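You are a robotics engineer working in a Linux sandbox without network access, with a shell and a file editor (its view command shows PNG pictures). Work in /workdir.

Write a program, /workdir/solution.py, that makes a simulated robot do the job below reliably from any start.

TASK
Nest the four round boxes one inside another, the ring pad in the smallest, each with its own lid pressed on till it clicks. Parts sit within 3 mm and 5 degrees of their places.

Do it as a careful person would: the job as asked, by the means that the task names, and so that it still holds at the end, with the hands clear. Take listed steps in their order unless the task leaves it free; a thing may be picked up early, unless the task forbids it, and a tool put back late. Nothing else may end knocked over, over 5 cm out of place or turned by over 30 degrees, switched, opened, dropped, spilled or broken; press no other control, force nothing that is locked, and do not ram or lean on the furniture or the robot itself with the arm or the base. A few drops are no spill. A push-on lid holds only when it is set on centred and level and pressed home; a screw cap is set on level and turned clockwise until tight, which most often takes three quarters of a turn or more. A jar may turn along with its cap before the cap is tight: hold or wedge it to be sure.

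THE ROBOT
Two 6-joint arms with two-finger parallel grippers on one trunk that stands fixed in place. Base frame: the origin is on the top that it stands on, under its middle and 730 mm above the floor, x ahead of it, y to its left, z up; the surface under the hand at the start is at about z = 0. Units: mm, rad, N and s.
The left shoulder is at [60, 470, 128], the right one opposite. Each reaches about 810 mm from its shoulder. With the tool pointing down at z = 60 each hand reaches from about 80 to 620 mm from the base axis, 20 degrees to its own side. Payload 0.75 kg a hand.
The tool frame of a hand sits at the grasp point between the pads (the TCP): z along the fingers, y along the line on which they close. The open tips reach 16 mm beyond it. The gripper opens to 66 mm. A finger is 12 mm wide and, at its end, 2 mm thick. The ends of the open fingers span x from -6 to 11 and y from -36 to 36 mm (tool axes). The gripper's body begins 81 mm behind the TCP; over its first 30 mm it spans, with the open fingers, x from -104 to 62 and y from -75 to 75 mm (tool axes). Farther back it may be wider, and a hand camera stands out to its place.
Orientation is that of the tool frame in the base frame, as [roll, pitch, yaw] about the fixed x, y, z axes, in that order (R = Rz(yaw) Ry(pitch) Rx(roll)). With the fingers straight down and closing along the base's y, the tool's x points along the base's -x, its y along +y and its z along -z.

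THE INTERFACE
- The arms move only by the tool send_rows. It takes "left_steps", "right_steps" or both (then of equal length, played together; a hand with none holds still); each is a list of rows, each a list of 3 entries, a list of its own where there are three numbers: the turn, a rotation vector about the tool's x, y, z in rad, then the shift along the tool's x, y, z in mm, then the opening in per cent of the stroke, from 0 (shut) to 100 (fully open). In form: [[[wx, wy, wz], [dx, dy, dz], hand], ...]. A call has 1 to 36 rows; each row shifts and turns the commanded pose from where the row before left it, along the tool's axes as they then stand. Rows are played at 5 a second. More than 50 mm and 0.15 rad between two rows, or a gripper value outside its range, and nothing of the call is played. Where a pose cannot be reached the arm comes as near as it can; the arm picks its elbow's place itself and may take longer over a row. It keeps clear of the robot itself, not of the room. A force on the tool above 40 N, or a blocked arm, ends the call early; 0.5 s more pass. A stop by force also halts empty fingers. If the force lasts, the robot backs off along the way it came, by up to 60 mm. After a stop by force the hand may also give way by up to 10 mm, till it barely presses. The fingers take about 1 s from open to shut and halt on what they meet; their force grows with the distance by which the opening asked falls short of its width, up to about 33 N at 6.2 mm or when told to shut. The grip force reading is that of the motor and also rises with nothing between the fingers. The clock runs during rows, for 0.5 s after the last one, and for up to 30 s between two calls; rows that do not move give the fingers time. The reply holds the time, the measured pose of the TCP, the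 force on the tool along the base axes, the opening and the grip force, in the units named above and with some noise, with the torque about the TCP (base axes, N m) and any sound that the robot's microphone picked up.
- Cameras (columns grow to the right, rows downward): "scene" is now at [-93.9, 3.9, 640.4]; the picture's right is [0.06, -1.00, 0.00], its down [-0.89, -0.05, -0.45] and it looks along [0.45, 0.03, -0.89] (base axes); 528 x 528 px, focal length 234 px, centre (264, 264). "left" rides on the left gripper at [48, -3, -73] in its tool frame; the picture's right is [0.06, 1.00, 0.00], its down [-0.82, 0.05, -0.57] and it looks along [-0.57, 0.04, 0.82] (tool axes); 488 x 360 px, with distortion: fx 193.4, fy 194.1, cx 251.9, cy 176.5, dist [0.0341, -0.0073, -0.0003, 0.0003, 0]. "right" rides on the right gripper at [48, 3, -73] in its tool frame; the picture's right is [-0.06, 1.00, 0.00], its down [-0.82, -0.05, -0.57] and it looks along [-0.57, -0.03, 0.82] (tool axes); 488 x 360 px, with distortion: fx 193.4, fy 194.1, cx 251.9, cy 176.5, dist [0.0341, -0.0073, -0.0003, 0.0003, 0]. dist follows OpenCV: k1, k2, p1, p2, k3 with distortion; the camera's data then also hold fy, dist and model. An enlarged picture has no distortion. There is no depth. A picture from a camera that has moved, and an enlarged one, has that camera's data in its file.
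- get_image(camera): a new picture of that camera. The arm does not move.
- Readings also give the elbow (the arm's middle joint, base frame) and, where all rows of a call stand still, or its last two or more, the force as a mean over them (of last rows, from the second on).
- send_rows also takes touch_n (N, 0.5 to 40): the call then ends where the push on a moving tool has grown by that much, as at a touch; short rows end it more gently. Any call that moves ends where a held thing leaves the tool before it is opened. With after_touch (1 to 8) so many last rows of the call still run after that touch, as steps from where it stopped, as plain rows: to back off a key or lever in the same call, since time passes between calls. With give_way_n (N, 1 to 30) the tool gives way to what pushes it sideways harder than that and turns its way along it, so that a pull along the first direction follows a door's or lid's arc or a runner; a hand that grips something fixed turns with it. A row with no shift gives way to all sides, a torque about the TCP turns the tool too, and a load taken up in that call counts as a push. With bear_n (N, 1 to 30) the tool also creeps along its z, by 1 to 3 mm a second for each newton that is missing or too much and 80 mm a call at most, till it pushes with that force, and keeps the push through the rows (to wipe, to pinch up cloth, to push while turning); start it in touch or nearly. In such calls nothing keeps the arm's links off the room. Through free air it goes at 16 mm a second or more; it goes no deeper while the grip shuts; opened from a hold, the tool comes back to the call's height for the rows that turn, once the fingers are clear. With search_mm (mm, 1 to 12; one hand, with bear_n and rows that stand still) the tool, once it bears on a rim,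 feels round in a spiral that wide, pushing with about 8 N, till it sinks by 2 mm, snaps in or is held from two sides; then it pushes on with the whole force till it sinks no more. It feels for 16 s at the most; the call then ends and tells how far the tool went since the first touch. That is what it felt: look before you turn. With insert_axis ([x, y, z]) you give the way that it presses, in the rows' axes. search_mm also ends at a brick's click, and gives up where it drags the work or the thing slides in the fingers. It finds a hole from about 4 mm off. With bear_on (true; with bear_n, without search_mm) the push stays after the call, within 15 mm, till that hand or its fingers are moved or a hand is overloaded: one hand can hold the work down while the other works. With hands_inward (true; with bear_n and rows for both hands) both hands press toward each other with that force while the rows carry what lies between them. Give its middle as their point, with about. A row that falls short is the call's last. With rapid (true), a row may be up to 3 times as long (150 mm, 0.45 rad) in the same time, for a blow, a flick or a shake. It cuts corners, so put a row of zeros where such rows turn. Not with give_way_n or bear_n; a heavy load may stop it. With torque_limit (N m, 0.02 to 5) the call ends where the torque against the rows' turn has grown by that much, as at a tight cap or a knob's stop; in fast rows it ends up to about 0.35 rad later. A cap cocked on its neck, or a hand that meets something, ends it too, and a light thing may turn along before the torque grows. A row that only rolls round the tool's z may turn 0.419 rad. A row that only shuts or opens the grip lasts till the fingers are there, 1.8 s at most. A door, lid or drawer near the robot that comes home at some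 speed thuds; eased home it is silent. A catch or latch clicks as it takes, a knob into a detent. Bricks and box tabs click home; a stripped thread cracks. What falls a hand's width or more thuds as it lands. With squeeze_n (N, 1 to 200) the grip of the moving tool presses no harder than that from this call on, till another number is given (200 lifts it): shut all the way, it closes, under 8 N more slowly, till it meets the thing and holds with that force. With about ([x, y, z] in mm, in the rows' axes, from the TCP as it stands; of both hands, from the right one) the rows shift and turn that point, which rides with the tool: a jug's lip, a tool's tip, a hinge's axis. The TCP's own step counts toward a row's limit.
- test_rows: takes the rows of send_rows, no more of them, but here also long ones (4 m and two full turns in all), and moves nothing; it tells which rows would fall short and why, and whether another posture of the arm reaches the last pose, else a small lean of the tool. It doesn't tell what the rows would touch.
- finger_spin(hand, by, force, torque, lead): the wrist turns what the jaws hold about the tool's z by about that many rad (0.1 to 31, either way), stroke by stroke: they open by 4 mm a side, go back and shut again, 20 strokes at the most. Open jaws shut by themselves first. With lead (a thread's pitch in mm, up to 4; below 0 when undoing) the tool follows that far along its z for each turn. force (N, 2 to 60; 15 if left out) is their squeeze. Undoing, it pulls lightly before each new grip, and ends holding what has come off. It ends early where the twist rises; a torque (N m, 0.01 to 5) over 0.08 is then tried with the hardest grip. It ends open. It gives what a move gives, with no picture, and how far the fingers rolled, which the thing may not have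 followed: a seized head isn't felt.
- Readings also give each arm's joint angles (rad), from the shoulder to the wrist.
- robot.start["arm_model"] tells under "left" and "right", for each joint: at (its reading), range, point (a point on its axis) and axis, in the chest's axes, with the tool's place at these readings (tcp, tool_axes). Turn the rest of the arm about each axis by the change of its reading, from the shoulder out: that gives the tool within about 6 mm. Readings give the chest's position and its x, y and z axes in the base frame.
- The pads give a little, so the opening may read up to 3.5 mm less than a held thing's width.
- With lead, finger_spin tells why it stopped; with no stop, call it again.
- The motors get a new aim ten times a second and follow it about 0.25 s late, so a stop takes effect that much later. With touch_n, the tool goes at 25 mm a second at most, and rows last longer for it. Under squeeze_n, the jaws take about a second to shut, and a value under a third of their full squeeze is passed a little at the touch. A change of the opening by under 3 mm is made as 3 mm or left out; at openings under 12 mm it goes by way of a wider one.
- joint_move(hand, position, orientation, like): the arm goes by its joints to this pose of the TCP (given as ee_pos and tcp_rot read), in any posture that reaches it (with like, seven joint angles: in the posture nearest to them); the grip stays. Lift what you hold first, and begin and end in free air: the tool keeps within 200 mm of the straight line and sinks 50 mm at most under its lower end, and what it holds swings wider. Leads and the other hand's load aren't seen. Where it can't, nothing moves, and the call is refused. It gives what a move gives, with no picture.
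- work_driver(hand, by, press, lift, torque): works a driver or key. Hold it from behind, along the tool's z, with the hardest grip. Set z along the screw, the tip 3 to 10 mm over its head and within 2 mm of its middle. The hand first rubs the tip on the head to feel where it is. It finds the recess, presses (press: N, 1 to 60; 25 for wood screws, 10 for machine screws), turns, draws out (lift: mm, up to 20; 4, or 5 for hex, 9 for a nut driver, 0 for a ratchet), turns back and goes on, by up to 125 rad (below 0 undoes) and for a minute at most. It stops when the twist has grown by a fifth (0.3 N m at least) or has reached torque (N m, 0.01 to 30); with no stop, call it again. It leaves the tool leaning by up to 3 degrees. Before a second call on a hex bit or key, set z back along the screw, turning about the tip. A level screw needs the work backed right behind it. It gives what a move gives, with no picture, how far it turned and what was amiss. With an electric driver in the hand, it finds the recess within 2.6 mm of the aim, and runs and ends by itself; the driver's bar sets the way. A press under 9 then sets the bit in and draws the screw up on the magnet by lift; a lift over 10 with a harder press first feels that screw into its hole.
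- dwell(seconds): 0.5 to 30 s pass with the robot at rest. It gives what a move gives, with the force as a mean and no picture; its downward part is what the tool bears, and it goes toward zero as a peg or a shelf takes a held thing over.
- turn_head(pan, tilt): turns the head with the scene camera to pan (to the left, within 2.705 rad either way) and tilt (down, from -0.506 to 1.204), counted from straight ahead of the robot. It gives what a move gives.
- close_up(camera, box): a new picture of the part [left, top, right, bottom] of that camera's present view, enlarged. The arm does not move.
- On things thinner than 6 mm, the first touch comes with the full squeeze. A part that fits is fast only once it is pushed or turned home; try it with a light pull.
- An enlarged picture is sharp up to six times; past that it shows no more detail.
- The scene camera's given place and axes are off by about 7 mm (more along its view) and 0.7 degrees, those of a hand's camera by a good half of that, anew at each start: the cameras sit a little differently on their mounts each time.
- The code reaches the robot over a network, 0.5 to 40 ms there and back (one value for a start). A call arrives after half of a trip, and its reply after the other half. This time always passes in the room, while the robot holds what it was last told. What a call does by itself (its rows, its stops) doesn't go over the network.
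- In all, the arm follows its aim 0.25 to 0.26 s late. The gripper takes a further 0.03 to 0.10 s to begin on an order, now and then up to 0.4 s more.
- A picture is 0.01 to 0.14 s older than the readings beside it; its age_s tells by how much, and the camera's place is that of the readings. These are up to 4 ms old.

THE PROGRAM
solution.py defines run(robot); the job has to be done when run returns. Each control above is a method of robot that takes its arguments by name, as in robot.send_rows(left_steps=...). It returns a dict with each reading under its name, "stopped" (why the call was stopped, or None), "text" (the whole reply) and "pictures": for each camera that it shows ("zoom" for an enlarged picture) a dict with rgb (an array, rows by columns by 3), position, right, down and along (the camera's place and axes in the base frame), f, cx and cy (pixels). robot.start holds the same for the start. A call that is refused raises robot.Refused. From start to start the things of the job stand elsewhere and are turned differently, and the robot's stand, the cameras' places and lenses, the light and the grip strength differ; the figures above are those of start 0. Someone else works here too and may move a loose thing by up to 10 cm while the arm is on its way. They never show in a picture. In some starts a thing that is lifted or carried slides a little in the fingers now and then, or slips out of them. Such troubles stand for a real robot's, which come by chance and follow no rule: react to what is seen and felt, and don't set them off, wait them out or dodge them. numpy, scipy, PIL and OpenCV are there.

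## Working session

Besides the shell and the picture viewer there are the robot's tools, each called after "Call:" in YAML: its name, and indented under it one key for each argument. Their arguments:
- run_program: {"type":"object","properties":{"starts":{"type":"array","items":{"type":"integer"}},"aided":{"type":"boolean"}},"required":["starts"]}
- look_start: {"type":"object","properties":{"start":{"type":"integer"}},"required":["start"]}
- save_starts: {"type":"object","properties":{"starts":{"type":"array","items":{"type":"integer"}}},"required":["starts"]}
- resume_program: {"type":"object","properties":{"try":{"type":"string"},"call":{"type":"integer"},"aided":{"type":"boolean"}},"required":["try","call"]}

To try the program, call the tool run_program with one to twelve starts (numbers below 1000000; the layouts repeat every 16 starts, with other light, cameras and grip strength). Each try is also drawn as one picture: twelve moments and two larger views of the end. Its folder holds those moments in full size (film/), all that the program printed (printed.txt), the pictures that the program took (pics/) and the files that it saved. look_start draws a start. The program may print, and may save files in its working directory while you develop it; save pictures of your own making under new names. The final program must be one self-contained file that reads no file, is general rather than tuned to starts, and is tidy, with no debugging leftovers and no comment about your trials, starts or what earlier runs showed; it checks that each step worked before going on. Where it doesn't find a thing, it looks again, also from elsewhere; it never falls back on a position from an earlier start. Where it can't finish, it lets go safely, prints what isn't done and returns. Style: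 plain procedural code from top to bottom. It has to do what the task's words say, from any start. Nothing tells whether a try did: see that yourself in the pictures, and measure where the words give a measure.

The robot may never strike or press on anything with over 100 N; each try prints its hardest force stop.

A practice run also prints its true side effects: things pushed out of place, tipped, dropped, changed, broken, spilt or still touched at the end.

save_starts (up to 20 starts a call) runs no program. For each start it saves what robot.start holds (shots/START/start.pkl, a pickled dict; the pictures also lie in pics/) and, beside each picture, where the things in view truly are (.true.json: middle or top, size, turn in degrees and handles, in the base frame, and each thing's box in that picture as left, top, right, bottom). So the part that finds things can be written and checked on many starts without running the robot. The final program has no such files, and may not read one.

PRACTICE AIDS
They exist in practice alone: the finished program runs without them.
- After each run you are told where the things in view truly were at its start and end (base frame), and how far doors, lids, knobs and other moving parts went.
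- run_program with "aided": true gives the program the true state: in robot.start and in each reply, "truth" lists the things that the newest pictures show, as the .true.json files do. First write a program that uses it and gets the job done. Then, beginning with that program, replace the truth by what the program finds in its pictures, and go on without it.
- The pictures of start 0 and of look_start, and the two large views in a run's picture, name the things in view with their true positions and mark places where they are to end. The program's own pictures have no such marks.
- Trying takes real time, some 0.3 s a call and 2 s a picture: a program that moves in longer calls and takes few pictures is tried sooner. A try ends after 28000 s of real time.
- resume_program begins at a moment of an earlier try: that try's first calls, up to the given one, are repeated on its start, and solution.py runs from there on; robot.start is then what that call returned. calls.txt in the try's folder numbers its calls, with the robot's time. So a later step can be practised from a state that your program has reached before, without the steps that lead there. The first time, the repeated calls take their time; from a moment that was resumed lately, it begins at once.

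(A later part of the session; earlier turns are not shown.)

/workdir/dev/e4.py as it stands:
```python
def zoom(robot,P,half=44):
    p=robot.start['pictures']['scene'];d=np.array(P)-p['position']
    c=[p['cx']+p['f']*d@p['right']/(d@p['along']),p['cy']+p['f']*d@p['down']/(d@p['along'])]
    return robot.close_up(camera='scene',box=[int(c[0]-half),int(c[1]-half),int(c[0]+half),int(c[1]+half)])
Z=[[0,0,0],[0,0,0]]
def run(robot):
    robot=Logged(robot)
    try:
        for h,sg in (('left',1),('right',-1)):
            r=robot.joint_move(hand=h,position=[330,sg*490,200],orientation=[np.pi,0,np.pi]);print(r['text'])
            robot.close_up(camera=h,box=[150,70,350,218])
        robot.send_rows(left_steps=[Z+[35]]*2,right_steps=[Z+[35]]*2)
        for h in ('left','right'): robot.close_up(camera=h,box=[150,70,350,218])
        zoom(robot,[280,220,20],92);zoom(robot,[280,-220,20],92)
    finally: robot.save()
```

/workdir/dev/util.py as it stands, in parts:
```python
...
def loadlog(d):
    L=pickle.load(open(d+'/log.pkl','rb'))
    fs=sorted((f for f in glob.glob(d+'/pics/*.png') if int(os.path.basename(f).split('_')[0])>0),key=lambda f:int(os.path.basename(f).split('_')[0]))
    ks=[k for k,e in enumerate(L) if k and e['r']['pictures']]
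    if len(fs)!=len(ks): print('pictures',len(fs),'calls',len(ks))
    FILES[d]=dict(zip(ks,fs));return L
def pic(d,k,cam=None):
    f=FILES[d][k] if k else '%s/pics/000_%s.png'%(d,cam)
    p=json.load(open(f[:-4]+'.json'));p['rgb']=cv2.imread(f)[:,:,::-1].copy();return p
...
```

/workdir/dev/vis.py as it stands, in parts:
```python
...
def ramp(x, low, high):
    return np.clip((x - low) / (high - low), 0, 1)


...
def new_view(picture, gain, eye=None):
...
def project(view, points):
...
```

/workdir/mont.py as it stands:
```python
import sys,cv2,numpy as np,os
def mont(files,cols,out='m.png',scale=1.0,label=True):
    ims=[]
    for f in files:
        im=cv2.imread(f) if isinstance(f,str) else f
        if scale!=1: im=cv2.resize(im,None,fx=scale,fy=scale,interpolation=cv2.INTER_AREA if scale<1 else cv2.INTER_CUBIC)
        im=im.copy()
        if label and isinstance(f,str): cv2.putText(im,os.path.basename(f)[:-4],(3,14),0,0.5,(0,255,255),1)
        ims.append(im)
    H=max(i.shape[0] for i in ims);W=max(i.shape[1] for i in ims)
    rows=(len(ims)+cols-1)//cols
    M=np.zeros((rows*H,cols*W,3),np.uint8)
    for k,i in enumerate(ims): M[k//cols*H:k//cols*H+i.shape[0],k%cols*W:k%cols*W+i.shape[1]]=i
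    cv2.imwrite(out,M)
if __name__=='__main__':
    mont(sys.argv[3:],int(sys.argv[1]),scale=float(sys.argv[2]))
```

```bash
cd /workdir; sed -i "s/;print(r\['text'\])//" solution.py dev/e4.py; python3 mont.py 4 0.66 runs/009_start16/pics/00[1-9]*.png runs/009_start19/pics/00[1-9]*.png; ls runs/009_start16/pics
```

```text
000_left.json
000_left.png
000_right.json
000_right.png
000_scene.json
000_scene.png
002_zoom.json
002_zoom.png
004_zoom.json
004_zoom.png
007_zoom.json
007_zoom.png
008_zoom.json
008_zoom.png
009_zoom.json
009_zoom.png
010_zoom.json
010_zoom.png
```

Call:
run_program:
  starts: [24,25,26,27,28,29,30,31]
  aided: true

```text
start 24: the program ran to its end; ended at 5 s after 9 calls; force stops 0; side effects: none; picture: runs/010_start24/film.png
truly, at the start (base frame, mm): pink round box middle [172.0, -287.0, 44.0], turned 177.0 degrees; yellow round box middle [460.0, 138.0, 34.0], turned -161.0 degrees; purple round box middle [219.0, -97.0, 22.0], turned -28.0 degrees; ring pad middle [230.0, -13.0, 20.0], turned -103.0 degrees; teal round lid middle [278.0, 210.0, 28.0], turned 81.0 degrees; pink round lid middle [334.0, -379.0, 26.0], turned -13.0 degrees; yellow round lid middle [467.0, 262.0, 25.0], turned -69.0 degrees; purple round lid middle [503.0, -159.0, 23.0], turned 27.0 degrees; teal round box middle [345.0, -45.0, 57.0], turned -90.0 degrees; round box board middle [345.0, -45.0, 5.0], turned 90.0 degrees
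truly, at the end (base frame, mm): pink round box middle [172.0, -287.0, 44.0], turned 177.0 degrees; yellow round box middle [460.0, 138.0, 34.0], turned -161.0 degrees; purple round box middle [219.0, -97.0, 22.0], turned -28.0 degrees; ring pad middle [230.0, -13.0, 20.0], turned -103.0 degrees; teal round lid middle [278.0, 210.0, 28.0], turned 81.0 degrees; pink round lid middle [334.0, -379.0, 26.0], turned -13.0 degrees; yellow round lid middle [467.0, 262.0, 25.0], turned -69.0 degrees; purple round lid middle [503.0, -159.0, 23.0], turned 27.0 degrees

start 25: the program ran to its end; ended at 6 s after 9 calls; force stops 0; side effects: none; picture: runs/010_start25/film.png
truly, at the start (base frame, mm): pink round box middle [204.0, -212.0, 45.0], turned 162.0 degrees; yellow round box middle [486.0, 155.0, 34.0], turned -7.0 degrees; purple round box middle [201.0, -93.0, 22.0], turned -114.0 degrees; ring pad middle [212.0, 9.0, 20.0], turned 126.0 degrees; teal round lid middle [270.0, 321.0, 28.0], turned -61.0 degrees; pink round lid middle [448.0, -273.0, 26.0], turned -54.0 degrees; yellow round lid middle [493.0, 330.0, 21.0], turned -35.0 degrees; purple round lid middle [495.0, -4.0, 23.0], turned -151.0 degrees; teal round box middle [345.0, 5.0, 57.0], turned -90.0 degrees; round box board middle [345.0, 5.0, 5.0], turned 90.0 degrees
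truly, at the end (base frame, mm): pink round box middle [204.0, -212.0, 45.0], turned 162.0 degrees; yellow round box middle [486.0, 155.0, 34.0], turned -7.0 degrees; purple round box middle [201.0, -93.0, 22.0], turned -114.0 degrees; ring pad middle [212.0, 9.0, 20.0], turned 126.0 degrees; teal round lid middle [270.0, 321.0, 28.0], turned -61.0 degrees; pink round lid middle [448.0, -273.0, 26.0], turned -54.0 degrees; yellow round lid middle [493.0, 330.0, 21.0], turned -35.0 degrees; purple round lid middle [495.0, -4.0, 23.0], turned -151.0 degrees

start 26: the program ran to its end; ended at 5 s after 9 calls; force stops 0; side effects: none; picture: runs/010_start26/film.png
truly, at the start (base frame, mm): pink round box middle [202.0, -271.0, 45.0], turned -104.0 degrees; yellow round box middle [420.0, 203.0, 34.0], turned 169.0 degrees; purple round box middle [160.0, 37.0, 22.0], turned -93.0 degrees; ring pad middle [170.0, 110.0, 20.0], turned -90.0 degrees; teal round lid middle [233.0, 240.0, 28.0], turned -90.0 degrees; pink round lid middle [373.0, -277.0, 26.0], turned -74.0 degrees; yellow round lid middle [403.0, 331.0, 25.0], turned -128.0 degrees; purple round lid middle [413.0, -57.0, 23.0], turned 2.0 degrees; teal round box middle [295.0, 5.0, 57.0], turned -90.0 degrees; round box board middle [295.0, 5.0, 5.0], turned 90.0 degrees
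truly, at the end (base frame, mm): pink round box middle [202.0, -271.0, 45.0], turned -104.0 degrees; yellow round box middle [420.0, 203.0, 34.0], turned 169.0 degrees; purple round box middle [160.0, 37.0, 22.0], turned -93.0 degrees; ring pad middle [170.0, 110.0, 20.0], turned -90.0 degrees; teal round lid middle [233.0, 240.0, 28.0], turned -90.0 degrees; pink round lid middle [373.0, -277.0, 26.0], turned -74.0 degrees; yellow round lid middle [403.0, 331.0, 25.0], turned -128.0 degrees; purple round lid middle [413.0, -57.0, 23.0], turned 2.0 degrees

start 27: the program ran to its end; ended at 5 s after 9 calls; force stops 0; side effects: none; picture: runs/010_start27/film.png
truly, at the start (base frame, mm): pink round box middle [213.0, -243.0, 45.0], turned -172.0 degrees; yellow round box middle [471.0, 153.0, 34.0], turned -4.0 degrees; purple round box middle [201.0, -62.0, 22.0], turned -113.0 degrees; ring pad middle [205.0, 10.0, 20.0], turned 138.0 degrees; teal round lid middle [268.0, 142.0, 28.0], turned -173.0 degrees; pink round lid middle [415.0, -232.0, 26.0], turned 21.0 degrees; yellow round lid middle [432.0, 289.0, 24.0], turned 4.0 degrees; purple round lid middle [497.0, -91.0, 23.0], turned 58.0 degrees; teal round box middle [345.0, -45.0, 57.0], turned -90.0 degrees; round box board middle [345.0, -45.0, 5.0], turned 90.0 degrees
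truly, at the end (base frame, mm): pink round box middle [213.0, -243.0, 45.0], turned -172.0 degrees; yellow round box middle [471.0, 153.0, 34.0], turned -4.0 degrees; purple round box middle [201.0, -62.0, 22.0], turned -113.0 degrees; ring pad middle [205.0, 10.0, 20.0], turned 138.0 degrees; teal round lid middle [268.0, 142.0, 28.0], turned -173.0 degrees; pink round lid middle [415.0, -232.0, 26.0], turned 21.0 degrees; yellow round lid middle [432.0, 289.0, 24.0], turned 4.0 degrees; purple round lid middle [497.0, -91.0, 23.0], turned 58.0 degrees

start 28: the program ran to its end; ended at 5 s after 9 calls; force stops 0; side effects: none; picture: runs/010_start28/film.png
truly, at the start (base frame, mm): pink round box middle [171.0, -289.0, 45.0], turned -91.0 degrees; yellow round box middle [438.0, 137.0, 34.0], turned -176.0 degrees; purple round box middle [155.0, -62.0, 22.0], turned -47.0 degrees; ring pad middle [170.0, 110.0, 20.0], turned -90.0 degrees; teal round lid middle [220.0, 304.0, 28.0], turned 39.0 degrees; pink round lid middle [430.0, -297.0, 24.0], turned 83.0 degrees; yellow round lid middle [450.0, 303.0, 23.0], turned 23.0 degrees; purple round lid middle [460.0, 38.0, 22.0], turned -144.0 degrees; teal round box middle [295.0, 5.0, 57.0], turned -90.0 degrees; round box board middle [295.0, 5.0, 5.0], turned 90.0 degrees
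truly, at the end (base frame, mm): pink round box middle [171.0, -289.0, 45.0], turned -91.0 degrees; yellow round box middle [438.0, 137.0, 34.0], turned -176.0 degrees; purple round box middle [155.0, -62.0, 22.0], turned -47.0 degrees; ring pad middle [170.0, 110.0, 20.0], turned -90.0 degrees; teal round lid middle [220.0, 304.0, 28.0], turned 39.0 degrees; pink round lid middle [430.0, -297.0, 24.0], turned 83.0 degrees; yellow round lid middle [450.0, 303.0, 23.0], turned 23.0 degrees; purple round lid middle [460.0, 38.0, 22.0], turned -144.0 degrees

start 29: the program ran to its end; ended at 5 s after 9 calls; force stops 0; side effects: none; picture: runs/010_start29/film.png
truly, at the start (base frame, mm): pink round box middle [248.0, -228.0, 45.0], turned -13.0 degrees; yellow round box middle [384.0, 109.0, 34.0], turned -10.0 degrees; purple round box middle [214.0, -15.0, 22.0], turned 147.0 degrees; ring pad middle [220.0, 60.0, 20.0], turned -90.0 degrees; teal round lid middle [268.0, 269.0, 28.0], turned 11.0 degrees; pink round lid middle [453.0, -368.0, 25.0], turned 51.0 degrees; yellow round lid middle [471.0, 248.0, 25.0], turned -64.0 degrees; purple round lid middle [478.0, -80.0, 23.0], turned 81.0 degrees; teal round box middle [345.0, -45.0, 57.0], turned -90.0 degrees; round box board middle [345.0, -45.0, 5.0], turned 90.0 degrees
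truly, at the end (base frame, mm): pink round box middle [248.0, -228.0, 45.0], turned -13.0 degrees; yellow round box middle [384.0, 109.0, 34.0], turned -10.0 degrees; purple round box middle [214.0, -15.0, 22.0], turned 147.0 degrees; ring pad middle [220.0, 60.0, 20.0], turned -90.0 degrees; teal round lid middle [268.0, 269.0, 28.0], turned 11.0 degrees; pink round lid middle [453.0, -368.0, 25.0], turned 51.0 degrees; yellow round lid middle [471.0, 248.0, 25.0], turned -64.0 degrees; purple round lid middle [478.0, -80.0, 23.0], turned 81.0 degrees

start 30: the program ran to its end; ended at 5 s after 9 calls; force stops 0; side effects: none; picture: runs/010_start30/film.png
truly, at the start (base frame, mm): pink round box middle [127.0, -276.0, 44.0], turned 149.0 degrees; yellow round box middle [439.0, 66.0, 34.0], turned -23.0 degrees; purple round box middle [183.0, -140.0, 22.0], turned -117.0 degrees; ring pad middle [145.0, -15.0, 20.0], turned -153.0 degrees; teal round lid middle [217.0, 234.0, 28.0], turned -78.0 degrees; pink round lid middle [378.0, -177.0, 26.0], turned 97.0 degrees; yellow round lid middle [435.0, 235.0, 25.0], turned 123.0 degrees; purple round lid middle [260.0, -201.0, 23.0], turned 98.0 degrees; teal round box middle [295.0, 5.0, 57.0], turned -90.0 degrees; round box board middle [295.0, 5.0, 5.0], turned 90.0 degrees
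truly, at the end (base frame, mm): pink round box middle [127.0, -276.0, 44.0], turned 149.0 degrees; yellow round box middle [439.0, 66.0, 34.0], turned -23.0 degrees; purple round box middle [183.0, -140.0, 22.0], turned -117.0 degrees; ring pad middle [145.0, -15.0, 20.0], turned -153.0 degrees; teal round lid middle [217.0, 234.0, 28.0], turned -78.0 degrees; pink round lid middle [378.0, -177.0, 26.0], turned 97.0 degrees; yellow round lid middle [435.0, 235.0, 25.0], turned 123.0 degrees; purple round lid middle [260.0, -201.0, 23.0], turned 98.0 degrees

start 31: the program ran to its end; ended at 5 s after 9 calls; force stops 0; side effects: none; picture: runs/010_start31/film.png
truly, at the start (base frame, mm): pink round box middle [182.0, -294.0, 45.0], turned -43.0 degrees; yellow round box middle [510.0, 117.0, 33.0], turned 24.0 degrees; purple round box middle [216.0, -152.0, 22.0], turned 16.0 degrees; ring pad middle [249.0, 67.0, 20.0], turned 167.0 degrees; teal round lid middle [283.0, 190.0, 28.0], turned -90.0 degrees; pink round lid middle [400.0, -295.0, 26.0], turned -5.0 degrees; yellow round lid middle [445.0, 230.0, 25.0], turned -90.0 degrees; purple round lid middle [480.0, -127.0, 23.0], turned -44.0 degrees; teal round box middle [345.0, -45.0, 57.0], turned -90.0 degrees; round box board middle [345.0, -45.0, 5.0], turned 90.0 degrees
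truly, at the end (base frame, mm): pink round box middle [182.0, -294.0, 45.0], turned -43.0 degrees; yellow round box middle [510.0, 117.0, 33.0], turned 24.0 degrees; purple round box middle [216.0, -152.0, 22.0], turned 16.0 degrees; ring pad middle [249.0, 67.0, 20.0], turned 167.0 degrees; teal round lid middle [283.0, 190.0, 28.0], turned -90.0 degrees; pink round lid middle [400.0, -295.0, 26.0], turned -5.0 degrees; yellow round lid middle [445.0, 230.0, 25.0], turned -90.0 degrees; purple round lid middle [480.0, -127.0, 23.0], turned -44.0 degrees
```

View /workdir/m.png

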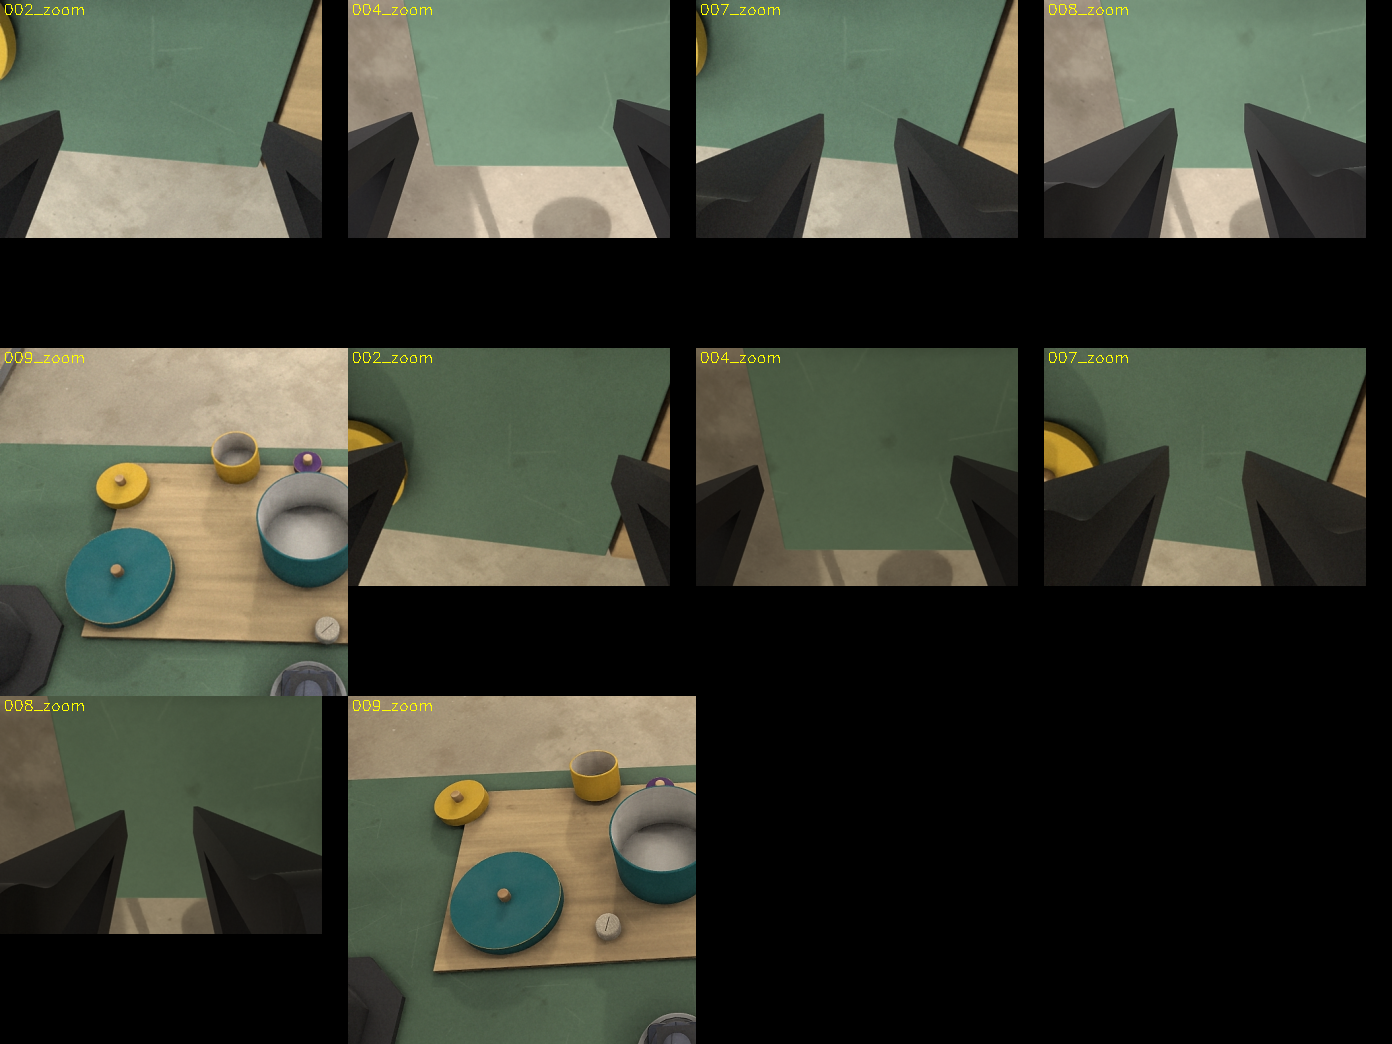

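```bash
cd /workdir/dev; cat > t9.py <<'E'
from util import *
from vis import *
ims=[];rows=[]
def corners(rgb):
    rgb=cv2.GaussianBlur(rgb.astype(np.float32),(0,0),1.2)
    bright=rgb.max(2)
    ground=np.median(bright[:120]);finger=np.median(bright[-50:,:60])
    dark=(bright<(ground+finger)/2)&(np.ptp(rgb,axis=2)<0.25*bright+5)
    dark=cv2.morphologyEx(dark.astype(np.uint8),cv2.MORPH_OPEN,np.ones((3,3)))
    lab=cv2.connectedComponents(dark)[1]
    out=[]
    for side,patch in ((1,lab[-70:,:80]),(-1,lab[-70:,-80:])):
        k=np.bincount(patch[patch>0]).argmax();y,x=np.nonzero(lab==k)
        s=side*x-1.0*y;top=s>s.max()-1.5
        out.append([x[top].mean(),y[top].mean()])
    return np.array(out)
for d in sorted(glob.glob('../runs/009*')+glob.glob('../runs/010*')):
    L=loadlog(d);st=L[0]['r']
    for h in ('left','right'):
        tp=np.array(st[h+'_ee_pos']);tR=Rotation.from_euler('xyz',st[h+'_tcp_rot']).as_matrix()
        e=new_view(pic(d,0,h),1.).eye;mp=tR.T@(e.p-tp)-[2.5,0,16];mR=tR.T@e.R
        res=[]
        for k,en in enumerate(L):
            if en['call']=='close_up' and en['kw']['camera']==h:
                gap=[x['r'][h+'_finger_gap'] for x in L[:k] if h+'_finger_gap' in x['r']][-1]
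                p=pic(d,k);c=corners(p['rgb'])
                rays=np.c_[(c-[p['cx']-.5,p['cy']-.5])/p['f'],[1,1]]@mR.T;rays/=rays[:,2:]
                res.append((gap,rays[1,1]-rays[0,1],rays.mean(0),rays[1,0]-rays[0,0]))
                if gap<30:
                    im=p['rgb'][:,:,::-1].copy()
                    for x in c: cv2.circle(im,tuple(int(v) for v in x),3,(0,0,255),-1)
                    ims.append(im[90:250,120:380])
        (g1,w1,m1,s1),(g2,w2,m2,s2)=res
        depth=(g1-g2)/(w1-w2);dd=(g2-3.9)/w2
        print(d[-2:],h[0],g1,g2,'depth %.1f const %.2f'%(depth,g2-w2*depth),'skew %.3f %.3f'%(s1/w1,s2/w2),'cam offset',([5,0,0]-m2*dd-mp).round(1),([5,0,0]-m1*(g1-3.9)/w1-mp).round(1))
mont(ims,6,'m.png',0.9)
E
python3 t9.py
```

```text
16 l 66.0 23.5 depth 87.5 const 0.37 skew 0.127 -0.008 cam offset [-4.1  0.6 14.4] [-3.8 -0.4  5.8]
16 r 66.0 22.8 depth 94.7 const -0.65 skew 0.004 0.008 cam offset [-7.4 -1.6 11.1] [-2.2 -1.3 -0.8]
17 l 66.0 22.8 depth 82.9 const 1.15 skew 0.330 0.000 cam offset [-10.1  -2.3  16.2] [-17.3  -4.1   9.2]
17 r 66.0 23.5 depth 86.5 const -0.49 skew 0.002 0.002 cam offset [-6.3 -0.6 16.8] [-1.7 -0.4  6.7]
18 l 66.1 22.4 depth -352.1 const 129.64 skew -2.100 1.228 cam offset [-21.9   3.   27.8] [  63.   -89.4 -256.1]
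18 r 66.1 22.8 depth 89.6 const -0.41 skew -0.001 0.006 cam offset [-8.2  0.3 14.5] [-3.5  1.   3.7]
19 l 65.9 23.5 depth -36.2 const 33.18 skew 0.061 -0.009 cam offset [-10.    1.9  15.3] [-49.    3.3 157.1]
19 r 65.9 23.4 depth 97.6 const -0.74 skew -0.004 -0.003 cam offset [-2.7  0.8  8.7] [ 2.8  1.5 -3.3]
20 l 65.9 23.2 depth 88.9 const -0.65 skew -0.006 -0.003 cam offset [-3.7 -2.1 16.8] [ 1.7 -2.8  5.9]
20 r 65.9 22.7 depth 91.7 const -1.08 skew -0.003 0.010 cam offset [-5.6  1.8 15.8] [0.3 2.5 3.4]
21 l 65.9 23.0 depth 97.0 const -0.91 skew -0.001 -0.005 cam offset [-5.  -0.2 10.7] [ 0.5 -0.7 -1.8]
21 r 65.9 23.0 depth 96.4 const -1.05 skew 0.004 0.010 cam offset [-6.4 -2.3 10.9] [-0.6 -2.2 -1.8]
22 l 66.0 23.2 depth -30.4 const 39.32 skew 0.060 0.638 cam offset [-30.9  -3.4  52.1] [-49.    0.8 159.3]
22 r 66.0 23.2 depth 89.5 const -0.56 skew 0.004 0.012 cam offset [-8.2 -2.  14.7] [-3.5 -2.   3.9]
23 l 66.1 22.9 depth 190.0 const -46.83 skew -0.529 -0.853 cam offset [-25.3   3.9  36.6] [-10.3 -10.  -16.3]
23 r 66.1 23.2 depth 87.3 const -0.80 skew 0.006 0.010 cam offset [-7.1 -0.1 17.4] [-2.   0.5  6.4]
24 l 66.0 22.8 depth -131.9 const 78.26 skew -3.488 0.759 cam offset [-28.9  -1.   43.6] [ 134.2 -224.7 -579.5]
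24 r 66.0 22.8 depth 88.7 const -0.43 skew -0.011 0.004 cam offset [-9.4  3.1 15.8] [-4.7  3.6  5.1]
25 l 66.0 23.3 depth 89.4 const -1.05 skew 0.245 -0.009 cam offset [-9.4 -2.1 17.1] [-12.1  -2.5   5.6]
25 r 66.0 23.3 depth 90.2 const -0.69 skew 0.006 0.009 cam offset [-7.9 -3.9 14.4] [-2.9 -4.2  3.3]
26 l 66.0 23.2 depth -226.9 const 81.91 skew 0.061 -0.003 cam offset [-8.3  2.  13.9] [  46.2 -255.6 -797.3]
26 r 66.0 23.5 depth 81.7 const -0.39 skew 0.003 0.007 cam offset [-9.1  1.2 21. ] [-4.7  1.7 11.6]
27 l 66.1 23.5 depth 84.2 const 3.54 skew -0.004 1.615 cam offset [-15.   -0.7   6.1] [ 1.5 -2.1  5. ]
27 r 66.1 23.5 depth 83.0 const -0.38 skew 0.388 0.009 cam offset [-9.4  0.8 19.9] [-17.1   1.2  10.3]
28 l 66.1 23.2 depth -31.7 const 39.67 skew 0.061 0.603 cam offset [-30.4  -0.8  51.6] [-48.6   0.6 163.3]
28 r 66.1 23.2 depth 90.4 const -0.87 skew 0.015 0.025 cam offset [-6.8 -3.  15.2] [-1.5 -2.8  3.7]
29 l 66.0 23.4 depth -130.6 const 77.40 skew -3.566 0.743 cam offset [-27.2  -2.2  41.2] [ 141.3 -250.1 -622.6]
29 r 66.0 23.6 depth 71.9 const 3.14 skew 0.183 0.018 cam offset [-14.3  -1.   18.4] [-19.   -4.   16.6]
30 l 66.0 23.4 depth 90.1 const -0.96 skew 0.093 -0.006 cam offset [-15.1  -2.   15.4] [-13.8  -2.8   4. ]
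30 r 66.0 22.6 depth 93.1 const -0.77 skew 0.011 0.007 cam offset [-8.5  0.4 12.8] [-3.5  1.1  0.7]
31 l 66.1 22.8 depth 107.6 const -9.69 skew -0.006 1.034 cam offset [-23.1  -0.9  26. ] [-2.4 -0.   0.3]
31 r 66.1 22.8 depth 164.6 const -69.27 skew 0.446 0.656 cam offset [-29.8  -7.5  53.6] [-16.3  -1.8  11.8]
```

View /workdir/dev/m.png

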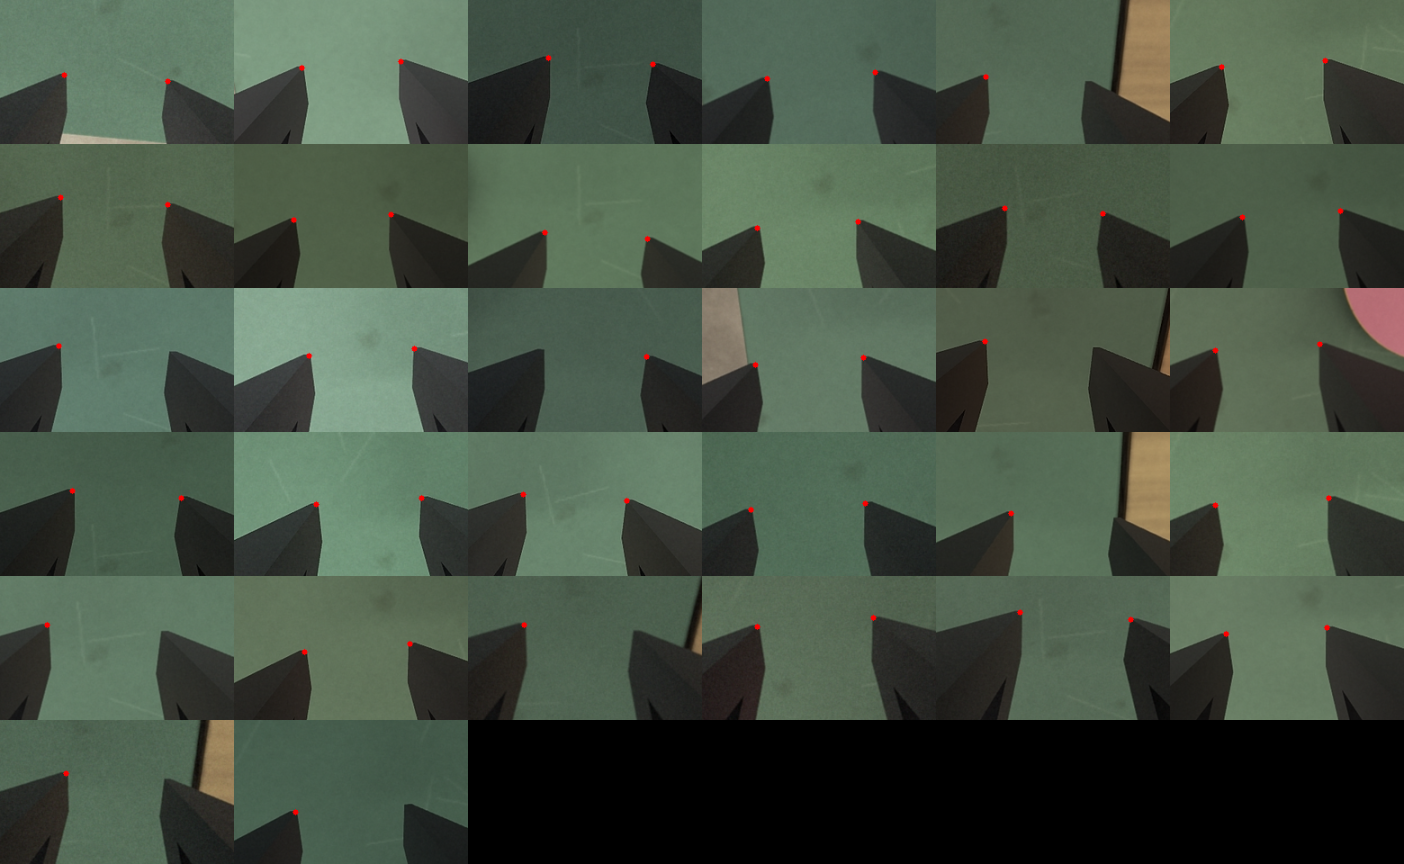

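```bash
cd /workdir/dev; cat > t10.py <<'E'
from util import *
from vis import *
from scipy.optimize import least_squares
def finger(gap,side,length=84):
    s=np.array([0,20,52,65,length],float).clip(0,length)
    wide=np.minimum(5+.37*s,29);thick=np.minimum(1.0+.42*s,26)
    return np.vstack([np.c_[x*wide,side*(gap/2+y),-s] for x in (-1,1) for y in (0.1*s,thick)])
def corners(view,gap):
    bright=view.rgb.max(2)
    shade=np.median(bright[-50:,:60])
    dark=(ramp(bright,1.3*shade+28,1.1*shade+12)).astype(np.float32)
    out=[];sc=[]
    for side in (-1,1):
        px=project(view,finger(gap,side,30));c=project(view,np.array([5,side*gap/2,0]))
        t=np.zeros((41,41),np.uint8);cv2.fillConvexPoly(t,cv2.convexHull(np.round((px-c+20)*16).astype(np.int32)),255,cv2.LINE_AA,4)
        m=cv2.matchTemplate(dark,t.astype(np.float32)/255,cv2.TM_CCOEFF_NORMED)
        x0,y0=np.maximum(np.round(c-20-55).astype(int),0);w=m[y0:y0+110,x0:x0+110]
        _,best,_,at=cv2.minMaxLoc(w);out.append(np.array(at)+[x0+20,y0+20]);sc.append(best)
    return np.array(out),min(sc)
ims=[]
for d in sorted(glob.glob('../runs/009*')+glob.glob('../runs/010*')):
    L=loadlog(d);st=L[0]['r']
    for h in ('left','right'):
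        tp=np.array(st[h+'_ee_pos']);tR=Rotation.from_euler('xyz',st[h+'_tcp_rot']).as_matrix()
        e=new_view(pic(d,0,h),1.).eye;mp=tR.T@(e.p-tp)-[2.5,0,16];mR=tR.T@e.R
        res=[]
        for k,en in enumerate(L):
            if en['call']=='close_up' and en['kw']['camera']==h:
                gap=[x['r'][h+'_finger_gap'] for x in L[:k] if h+'_finger_gap' in x['r']][-1]
                v=new_view(pic(d,k),1.,Record(p=mp,R=mR));c,sc=corners(v,gap)
                rays=np.c_[(c-v.centre)/v.f,[1,1]]@mR.T;rays/=rays[:,2:]
                res.append((gap,rays[1,1]-rays[0,1],rays.mean(0),rays[1,0]-rays[0,0],sc))
                if d[-2:] in('16','19','26'):
                    v.eye.p=[5,0,0]-rays.mean(0)*gap/(rays[1,1]-rays[0,1])
                    im=np.clip(v.rgb[:,:,::-1]*1.5,0,255).astype(np.uint8).copy()
                    for side in (-1,1): cv2.polylines(im,[cv2.convexHull(project(v,finger(gap,side,52)).astype(np.int32))],True,(0,0,255),1)
                    ims.append(im)
        (g1,w1,m1,s1,c1),(g2,w2,m2,s2,c2)=res
        depth=(g1-g2)/(w1-w2)
        print(d[-2:],h[0],'%.2f %.2f depth %.1f const %.2f'%(c1,c2,depth,g2-w2*depth),'skew %.3f %.3f'%(s1/w1,s2/w2),'cam offset',([5,0,0]-m2*g2/w2-mp).round(1),([5,0,0]-m1*g1/w1-mp).round(1))
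mont(ims[:6],3,'m.png',0.9)
E
python3 t10.py
```

```text
16 l 0.98 0.93 depth 74.6 const 3.89 skew 0.139 0.001 cam offset [ 3.4  0.2 -0.8] [-6.1 -3.6  9.3]
16 r 0.95 0.90 depth 86.3 const 5.20 skew 0.011 -0.468 cam offset [ 15.5   1.8 -24.4] [ 0.7 -1.2 -6.3]
17 l 0.91 0.97 depth 88.6 const -0.10 skew -0.001 0.005 cam offset [-3.4 -3.4  0.4] [-3.3 -3.3  0.1]
17 r 0.97 0.95 depth 87.0 const -0.69 skew 0.001 0.002 cam offset [ 0.4 -0.4  3. ] [ 1.  -0.3  1.5]
18 l 0.00 0.96 depth 111.1 const -20.95 skew -0.183 0.310 cam offset [-15.5   0.5  31.1] [-5.7  6.9  4.1]
18 r 0.97 0.97 depth 89.6 const -0.31 skew -0.001 0.006 cam offset [-1.3  1.2 -1. ] [-1.1  1.4 -1.7]
19 l 0.00 0.97 depth 99.4 const -2.97 skew 0.006 -0.009 cam offset [-3.7  1.5  0.4] [-8.3 11.7 -6.5]
19 r 0.97 0.89 depth 97.3 const -0.70 skew -0.008 0.002 cam offset [ 4.9  1.5 -7. ] [ 5.5  1.8 -8.8]
20 l 0.82 0.95 depth 72.6 const 3.70 skew -0.125 0.001 cam offset [ 3.9 -3.   2.3] [-4.9  1.6 11.7]
20 r 0.98 0.89 depth 91.5 const -1.04 skew -0.003 0.007 cam offset [1.8 2.6 0.8] [ 3.1  2.8 -1.8]
21 l 0.98 0.97 depth 81.1 const 3.12 skew 0.164 -0.008 cam offset [ 2.5 -0.9 -5.6] [-7.  -4.3  3.1]
21 r 0.97 0.95 depth 96.2 const -0.93 skew 0.005 0.021 cam offset [ 1.3 -2.2 -5. ] [ 2.2 -2.1 -7.4]
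22 l 0.00 0.96 depth 102.5 const -5.20 skew 0.001 -0.001 cam offset [-4.   0.1  4.8] [-8.3 11.6 -6.5]
22 r 0.96 0.88 depth 89.4 const -0.45 skew 0.004 0.069 cam offset [-0.4 -1.9 -0.3] [-1.  -1.9 -1.4]
23 l 0.99 0.97 depth 153.8 const -34.14 skew -0.099 -0.185 cam offset [-14.9   3.9  26.7] [  1.5  -6.7 -13. ]
23 r 0.98 0.93 depth 87.2 const -0.56 skew 0.006 0.014 cam offset [-0.1  0.6  2.5] [0.6 0.8 1.2]
24 l 0.00 0.98 depth 77.3 const 2.10 skew -0.093 -0.002 cam offset [-4.8  2.6  3.4] [-10.3   4.8   8.7]
24 r 0.99 0.97 depth 73.3 const 3.69 skew 0.082 0.005 cam offset [-2.7  4.1  0.6] [-10.1  -0.8  10.4]
25 l 0.79 0.97 depth 88.6 const -0.65 skew -0.000 -0.002 cam offset [-2.9 -2.9  2.2] [-2.2 -2.9  0.7]
25 r 0.96 0.89 depth 90.1 const -0.56 skew 0.004 0.034 cam offset [-0.4 -4.2 -0.7] [-0.3 -4.2 -2.1]
26 l 0.00 0.97 depth 67.6 const 5.78 skew 0.002 -0.005 cam offset [-1.4  1.8 -1.5] [-15.6   2.4  14.5]
26 r 0.98 0.97 depth 81.4 const -0.01 skew 0.002 0.010 cam offset [-2.4  1.9  6.7] [-2.4  1.9  6.7]
27 l 0.97 0.93 depth 156.8 const -28.38 skew 0.085 0.345 cam offset [-8.8 -3.6 17.7] [ 11.7   3.9 -21. ]
27 r 0.99 0.97 depth 69.8 const 3.44 skew 0.044 0.008 cam offset [-3.   1.6  6.2] [-8.3 -2.6 14.4]
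28 l 0.00 0.97 depth 104.7 const -6.35 skew 0.003 -0.005 cam offset [-5.8  3.6  6.5] [-8.3 11.7 -6.8]
28 r 0.97 0.96 depth 89.9 const -0.41 skew 0.016 0.017 cam offset [ 0.5 -2.8 -0.7] [ 1.  -2.6 -1.7]
29 l 0.00 0.98 depth 75.6 const 2.74 skew -0.088 -0.009 cam offset [-4.2  0.4  2.7] [-10.5   4.2   9.5]
29 r 0.99 0.97 depth 85.0 const -0.56 skew 0.013 0.023 cam offset [-8.8 -0.7  4.6] [-8.5 -0.5  3.3]
30 l 0.80 0.97 depth 89.3 const -0.44 skew -0.006 -0.007 cam offset [-9.3 -3.3 -0.1] [-8.8 -3.4 -1.2]
30 r 0.97 0.94 depth 92.7 const -0.61 skew 0.007 0.017 cam offset [-1.6  1.1 -3. ] [-1.2  1.3 -4.6]
31 l 0.98 0.97 depth 119.5 const -6.36 skew 0.159 -0.009 cam offset [-0.1  0.  -4.8] [  1.1   4.6 -20.4]
31 r 0.94 0.97 depth 81.2 const -0.01 skew 0.003 0.013 cam offset [ 0.3 -1.4  6.3] [ 0.3 -1.4  6.3]
```

```bash
cd /workdir/dev; python3 - <<'E'
s=open('t10.py').read()
s=s.replace("""    bright=view.rgb.max(2)
    shade=np.median(bright[-50:,:60])
    dark=(ramp(bright,1.3*shade+28,1.1*shade+12)).astype(np.float32)
""","""    rgb=cv2.GaussianBlur(view.rgb,(0,0),1.0);bright=rgb.max(2)
    middle=(np.median(bright[:120])+np.median(bright[-50:,:60]))/2
    dark=((bright<middle)&(np.ptp(rgb,axis=2)<0.25*bright+5)).astype(np.float32)
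""").replace("m=cv2.matchTemplate(dark,t.astype(np.float32)/255,cv2.TM_CCOEFF_NORMED)","m=1-cv2.matchTemplate(dark,t.astype(np.float32)/255,cv2.TM_SQDIFF)/t.size")
open('t10.py','w').write(s)
E
python3 t10.py
```

```text
16 l 0.95 0.98 depth 91.0 const -0.44 skew 0.000 -0.008 cam offset [ 3.3  0.2 -0.8] [ 3.6  0.2 -1.9]
16 r 0.99 0.99 depth 94.3 const -0.24 skew 0.004 0.018 cam offset [ 0.2 -1.1 -5.9] [ 0.3 -1.1 -6.5]
17 l 0.96 0.99 depth 88.6 const -0.10 skew -0.001 0.005 cam offset [-3.4 -3.4  0.4] [-3.3 -3.3  0.1]
17 r 0.99 0.99 depth 86.7 const -0.38 skew 0.001 0.003 cam offset [ 0.6 -0.3  2.2] [ 0.8 -0.3  1.3]
18 l 0.77 0.98 depth 92.3 const -1.26 skew 0.103 0.000 cam offset [2.6 4.7 1.1] [ 7.6  4.3 -2. ]
18 r 0.99 0.99 depth 89.3 const 0.02 skew -0.004 -0.002 cam offset [-1.   1.4 -1.9] [-1.2  1.4 -1.8]
19 l 0.71 0.99 depth 58.9 const 7.82 skew -0.010 -0.000 cam offset [-3.8  1.5  0.2] [-10.7   0.8  21.7]
19 r 0.99 0.98 depth 96.8 const -0.32 skew -0.004 -0.008 cam offset [ 5.3  1.7 -8. ] [ 5.4  1.8 -8.8]
20 l 0.95 0.98 depth 88.1 const -0.01 skew 0.007 0.000 cam offset [ 4.6 -3.   0.6] [ 4.7 -3.1  0.6]
20 r 0.99 0.98 depth 91.2 const -0.51 skew -0.003 -0.002 cam offset [ 2.5  2.6 -0.9] [ 3.   2.7 -2.2]
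21 l 0.95 0.99 depth 97.2 const -0.80 skew -0.003 0.001 cam offset [ 2.4 -0.8 -5.7] [ 3.2 -0.9 -7.8]
21 r 0.99 0.99 depth 95.8 const -0.55 skew 0.005 0.011 cam offset [ 1.4 -2.1 -6.1] [ 2.  -2.1 -7.5]
22 l 0.29 0.99 depth 62.5 const 5.89 skew -0.112 -0.001 cam offset [-4.2  0.1  4.7] [-13.5  -0.2  19.8]
22 r 0.99 0.99 depth 89.6 const -0.48 skew 0.004 0.012 cam offset [-1.5 -1.9 -0.4] [-1.2 -2.  -1.5]
23 l 0.87 0.99 depth 90.1 const -0.77 skew 0.001 -0.005 cam offset [-1.6 -0.8  1.3] [-0.9 -1.3 -0.6]
23 r 0.99 0.98 depth 86.9 const -0.29 skew 0.003 0.015 cam offset [0.3 0.8 1.8] [0.5 0.7 1.1]
24 l 0.74 0.99 depth 85.5 const -0.11 skew 0.118 -0.002 cam offset [-4.8  2.6  3.4] [-0.4  2.2  3.1]
24 r 0.99 0.99 depth 88.4 const -0.04 skew -0.012 0.005 cam offset [-2.6  4.3 -0.2] [-2.5  4.  -0.4]
25 l 0.95 0.99 depth 88.8 const -0.70 skew -0.000 -0.002 cam offset [-2.9 -2.9  2.2] [-2.4 -2.9  0.6]
25 r 0.99 0.99 depth 90.1 const -0.44 skew 0.004 0.015 cam offset [-0.8 -4.3 -1.1] [-0.4 -4.2 -2.2]
26 l 0.74 0.99 depth 107.0 const -4.14 skew 0.249 -0.015 cam offset [-1.1  1.7 -2.3] [ 11.   -1.7 -12.1]
26 r 0.99 0.99 depth 81.5 const -0.05 skew 0.002 0.010 cam offset [-2.4  1.9  6.7] [-2.5  1.9  6.6]
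27 l 0.99 0.91 depth 88.8 const 0.30 skew -0.003 -0.009 cam offset [ 4.7 -2.4 -1.3] [ 4.2 -2.5 -0.5]
27 r 0.94 0.99 depth 84.0 const -0.43 skew -0.001 0.009 cam offset [-2.9  1.7  5.5] [-2.5  1.9  4.5]
28 l 0.29 0.99 depth 65.4 const 4.92 skew -0.106 0.003 cam offset [-5.8  3.6  5.7] [-12.9   1.   18. ]
28 r 0.99 0.98 depth 90.0 const -0.44 skew 0.012 0.017 cam offset [ 0.5 -2.8 -0.7] [ 0.9 -2.7 -1.7]
29 l 0.49 0.99 depth 97.8 const -2.85 skew 0.144 -0.010 cam offset [-3.8  0.4  1.2] [ 4.  -2.2 -5.4]
29 r 0.99 0.99 depth 85.0 const -0.35 skew 0.016 0.016 cam offset [-8.6 -0.6  3.8] [-8.5 -0.4  3. ]
30 l 0.95 0.99 depth 89.5 const -0.46 skew 0.000 0.002 cam offset [-9.3 -3.2 -0.2] [-9.  -3.3 -1.3]
30 r 0.99 0.99 depth 92.7 const -0.36 skew 0.007 0.008 cam offset [-1.5  1.2 -4. ] [-1.2  1.4 -5. ]
31 l 0.99 0.99 depth 94.5 const -0.23 skew -0.005 -0.009 cam offset [-0.2  0.1 -5. ] [ 0.  -0.2 -5.6]
31 r 0.92 0.99 depth 81.5 const -0.11 skew 0.003 0.013 cam offset [ 0.3 -1.4  6.3] [ 0.4 -1.3  6. ]
```

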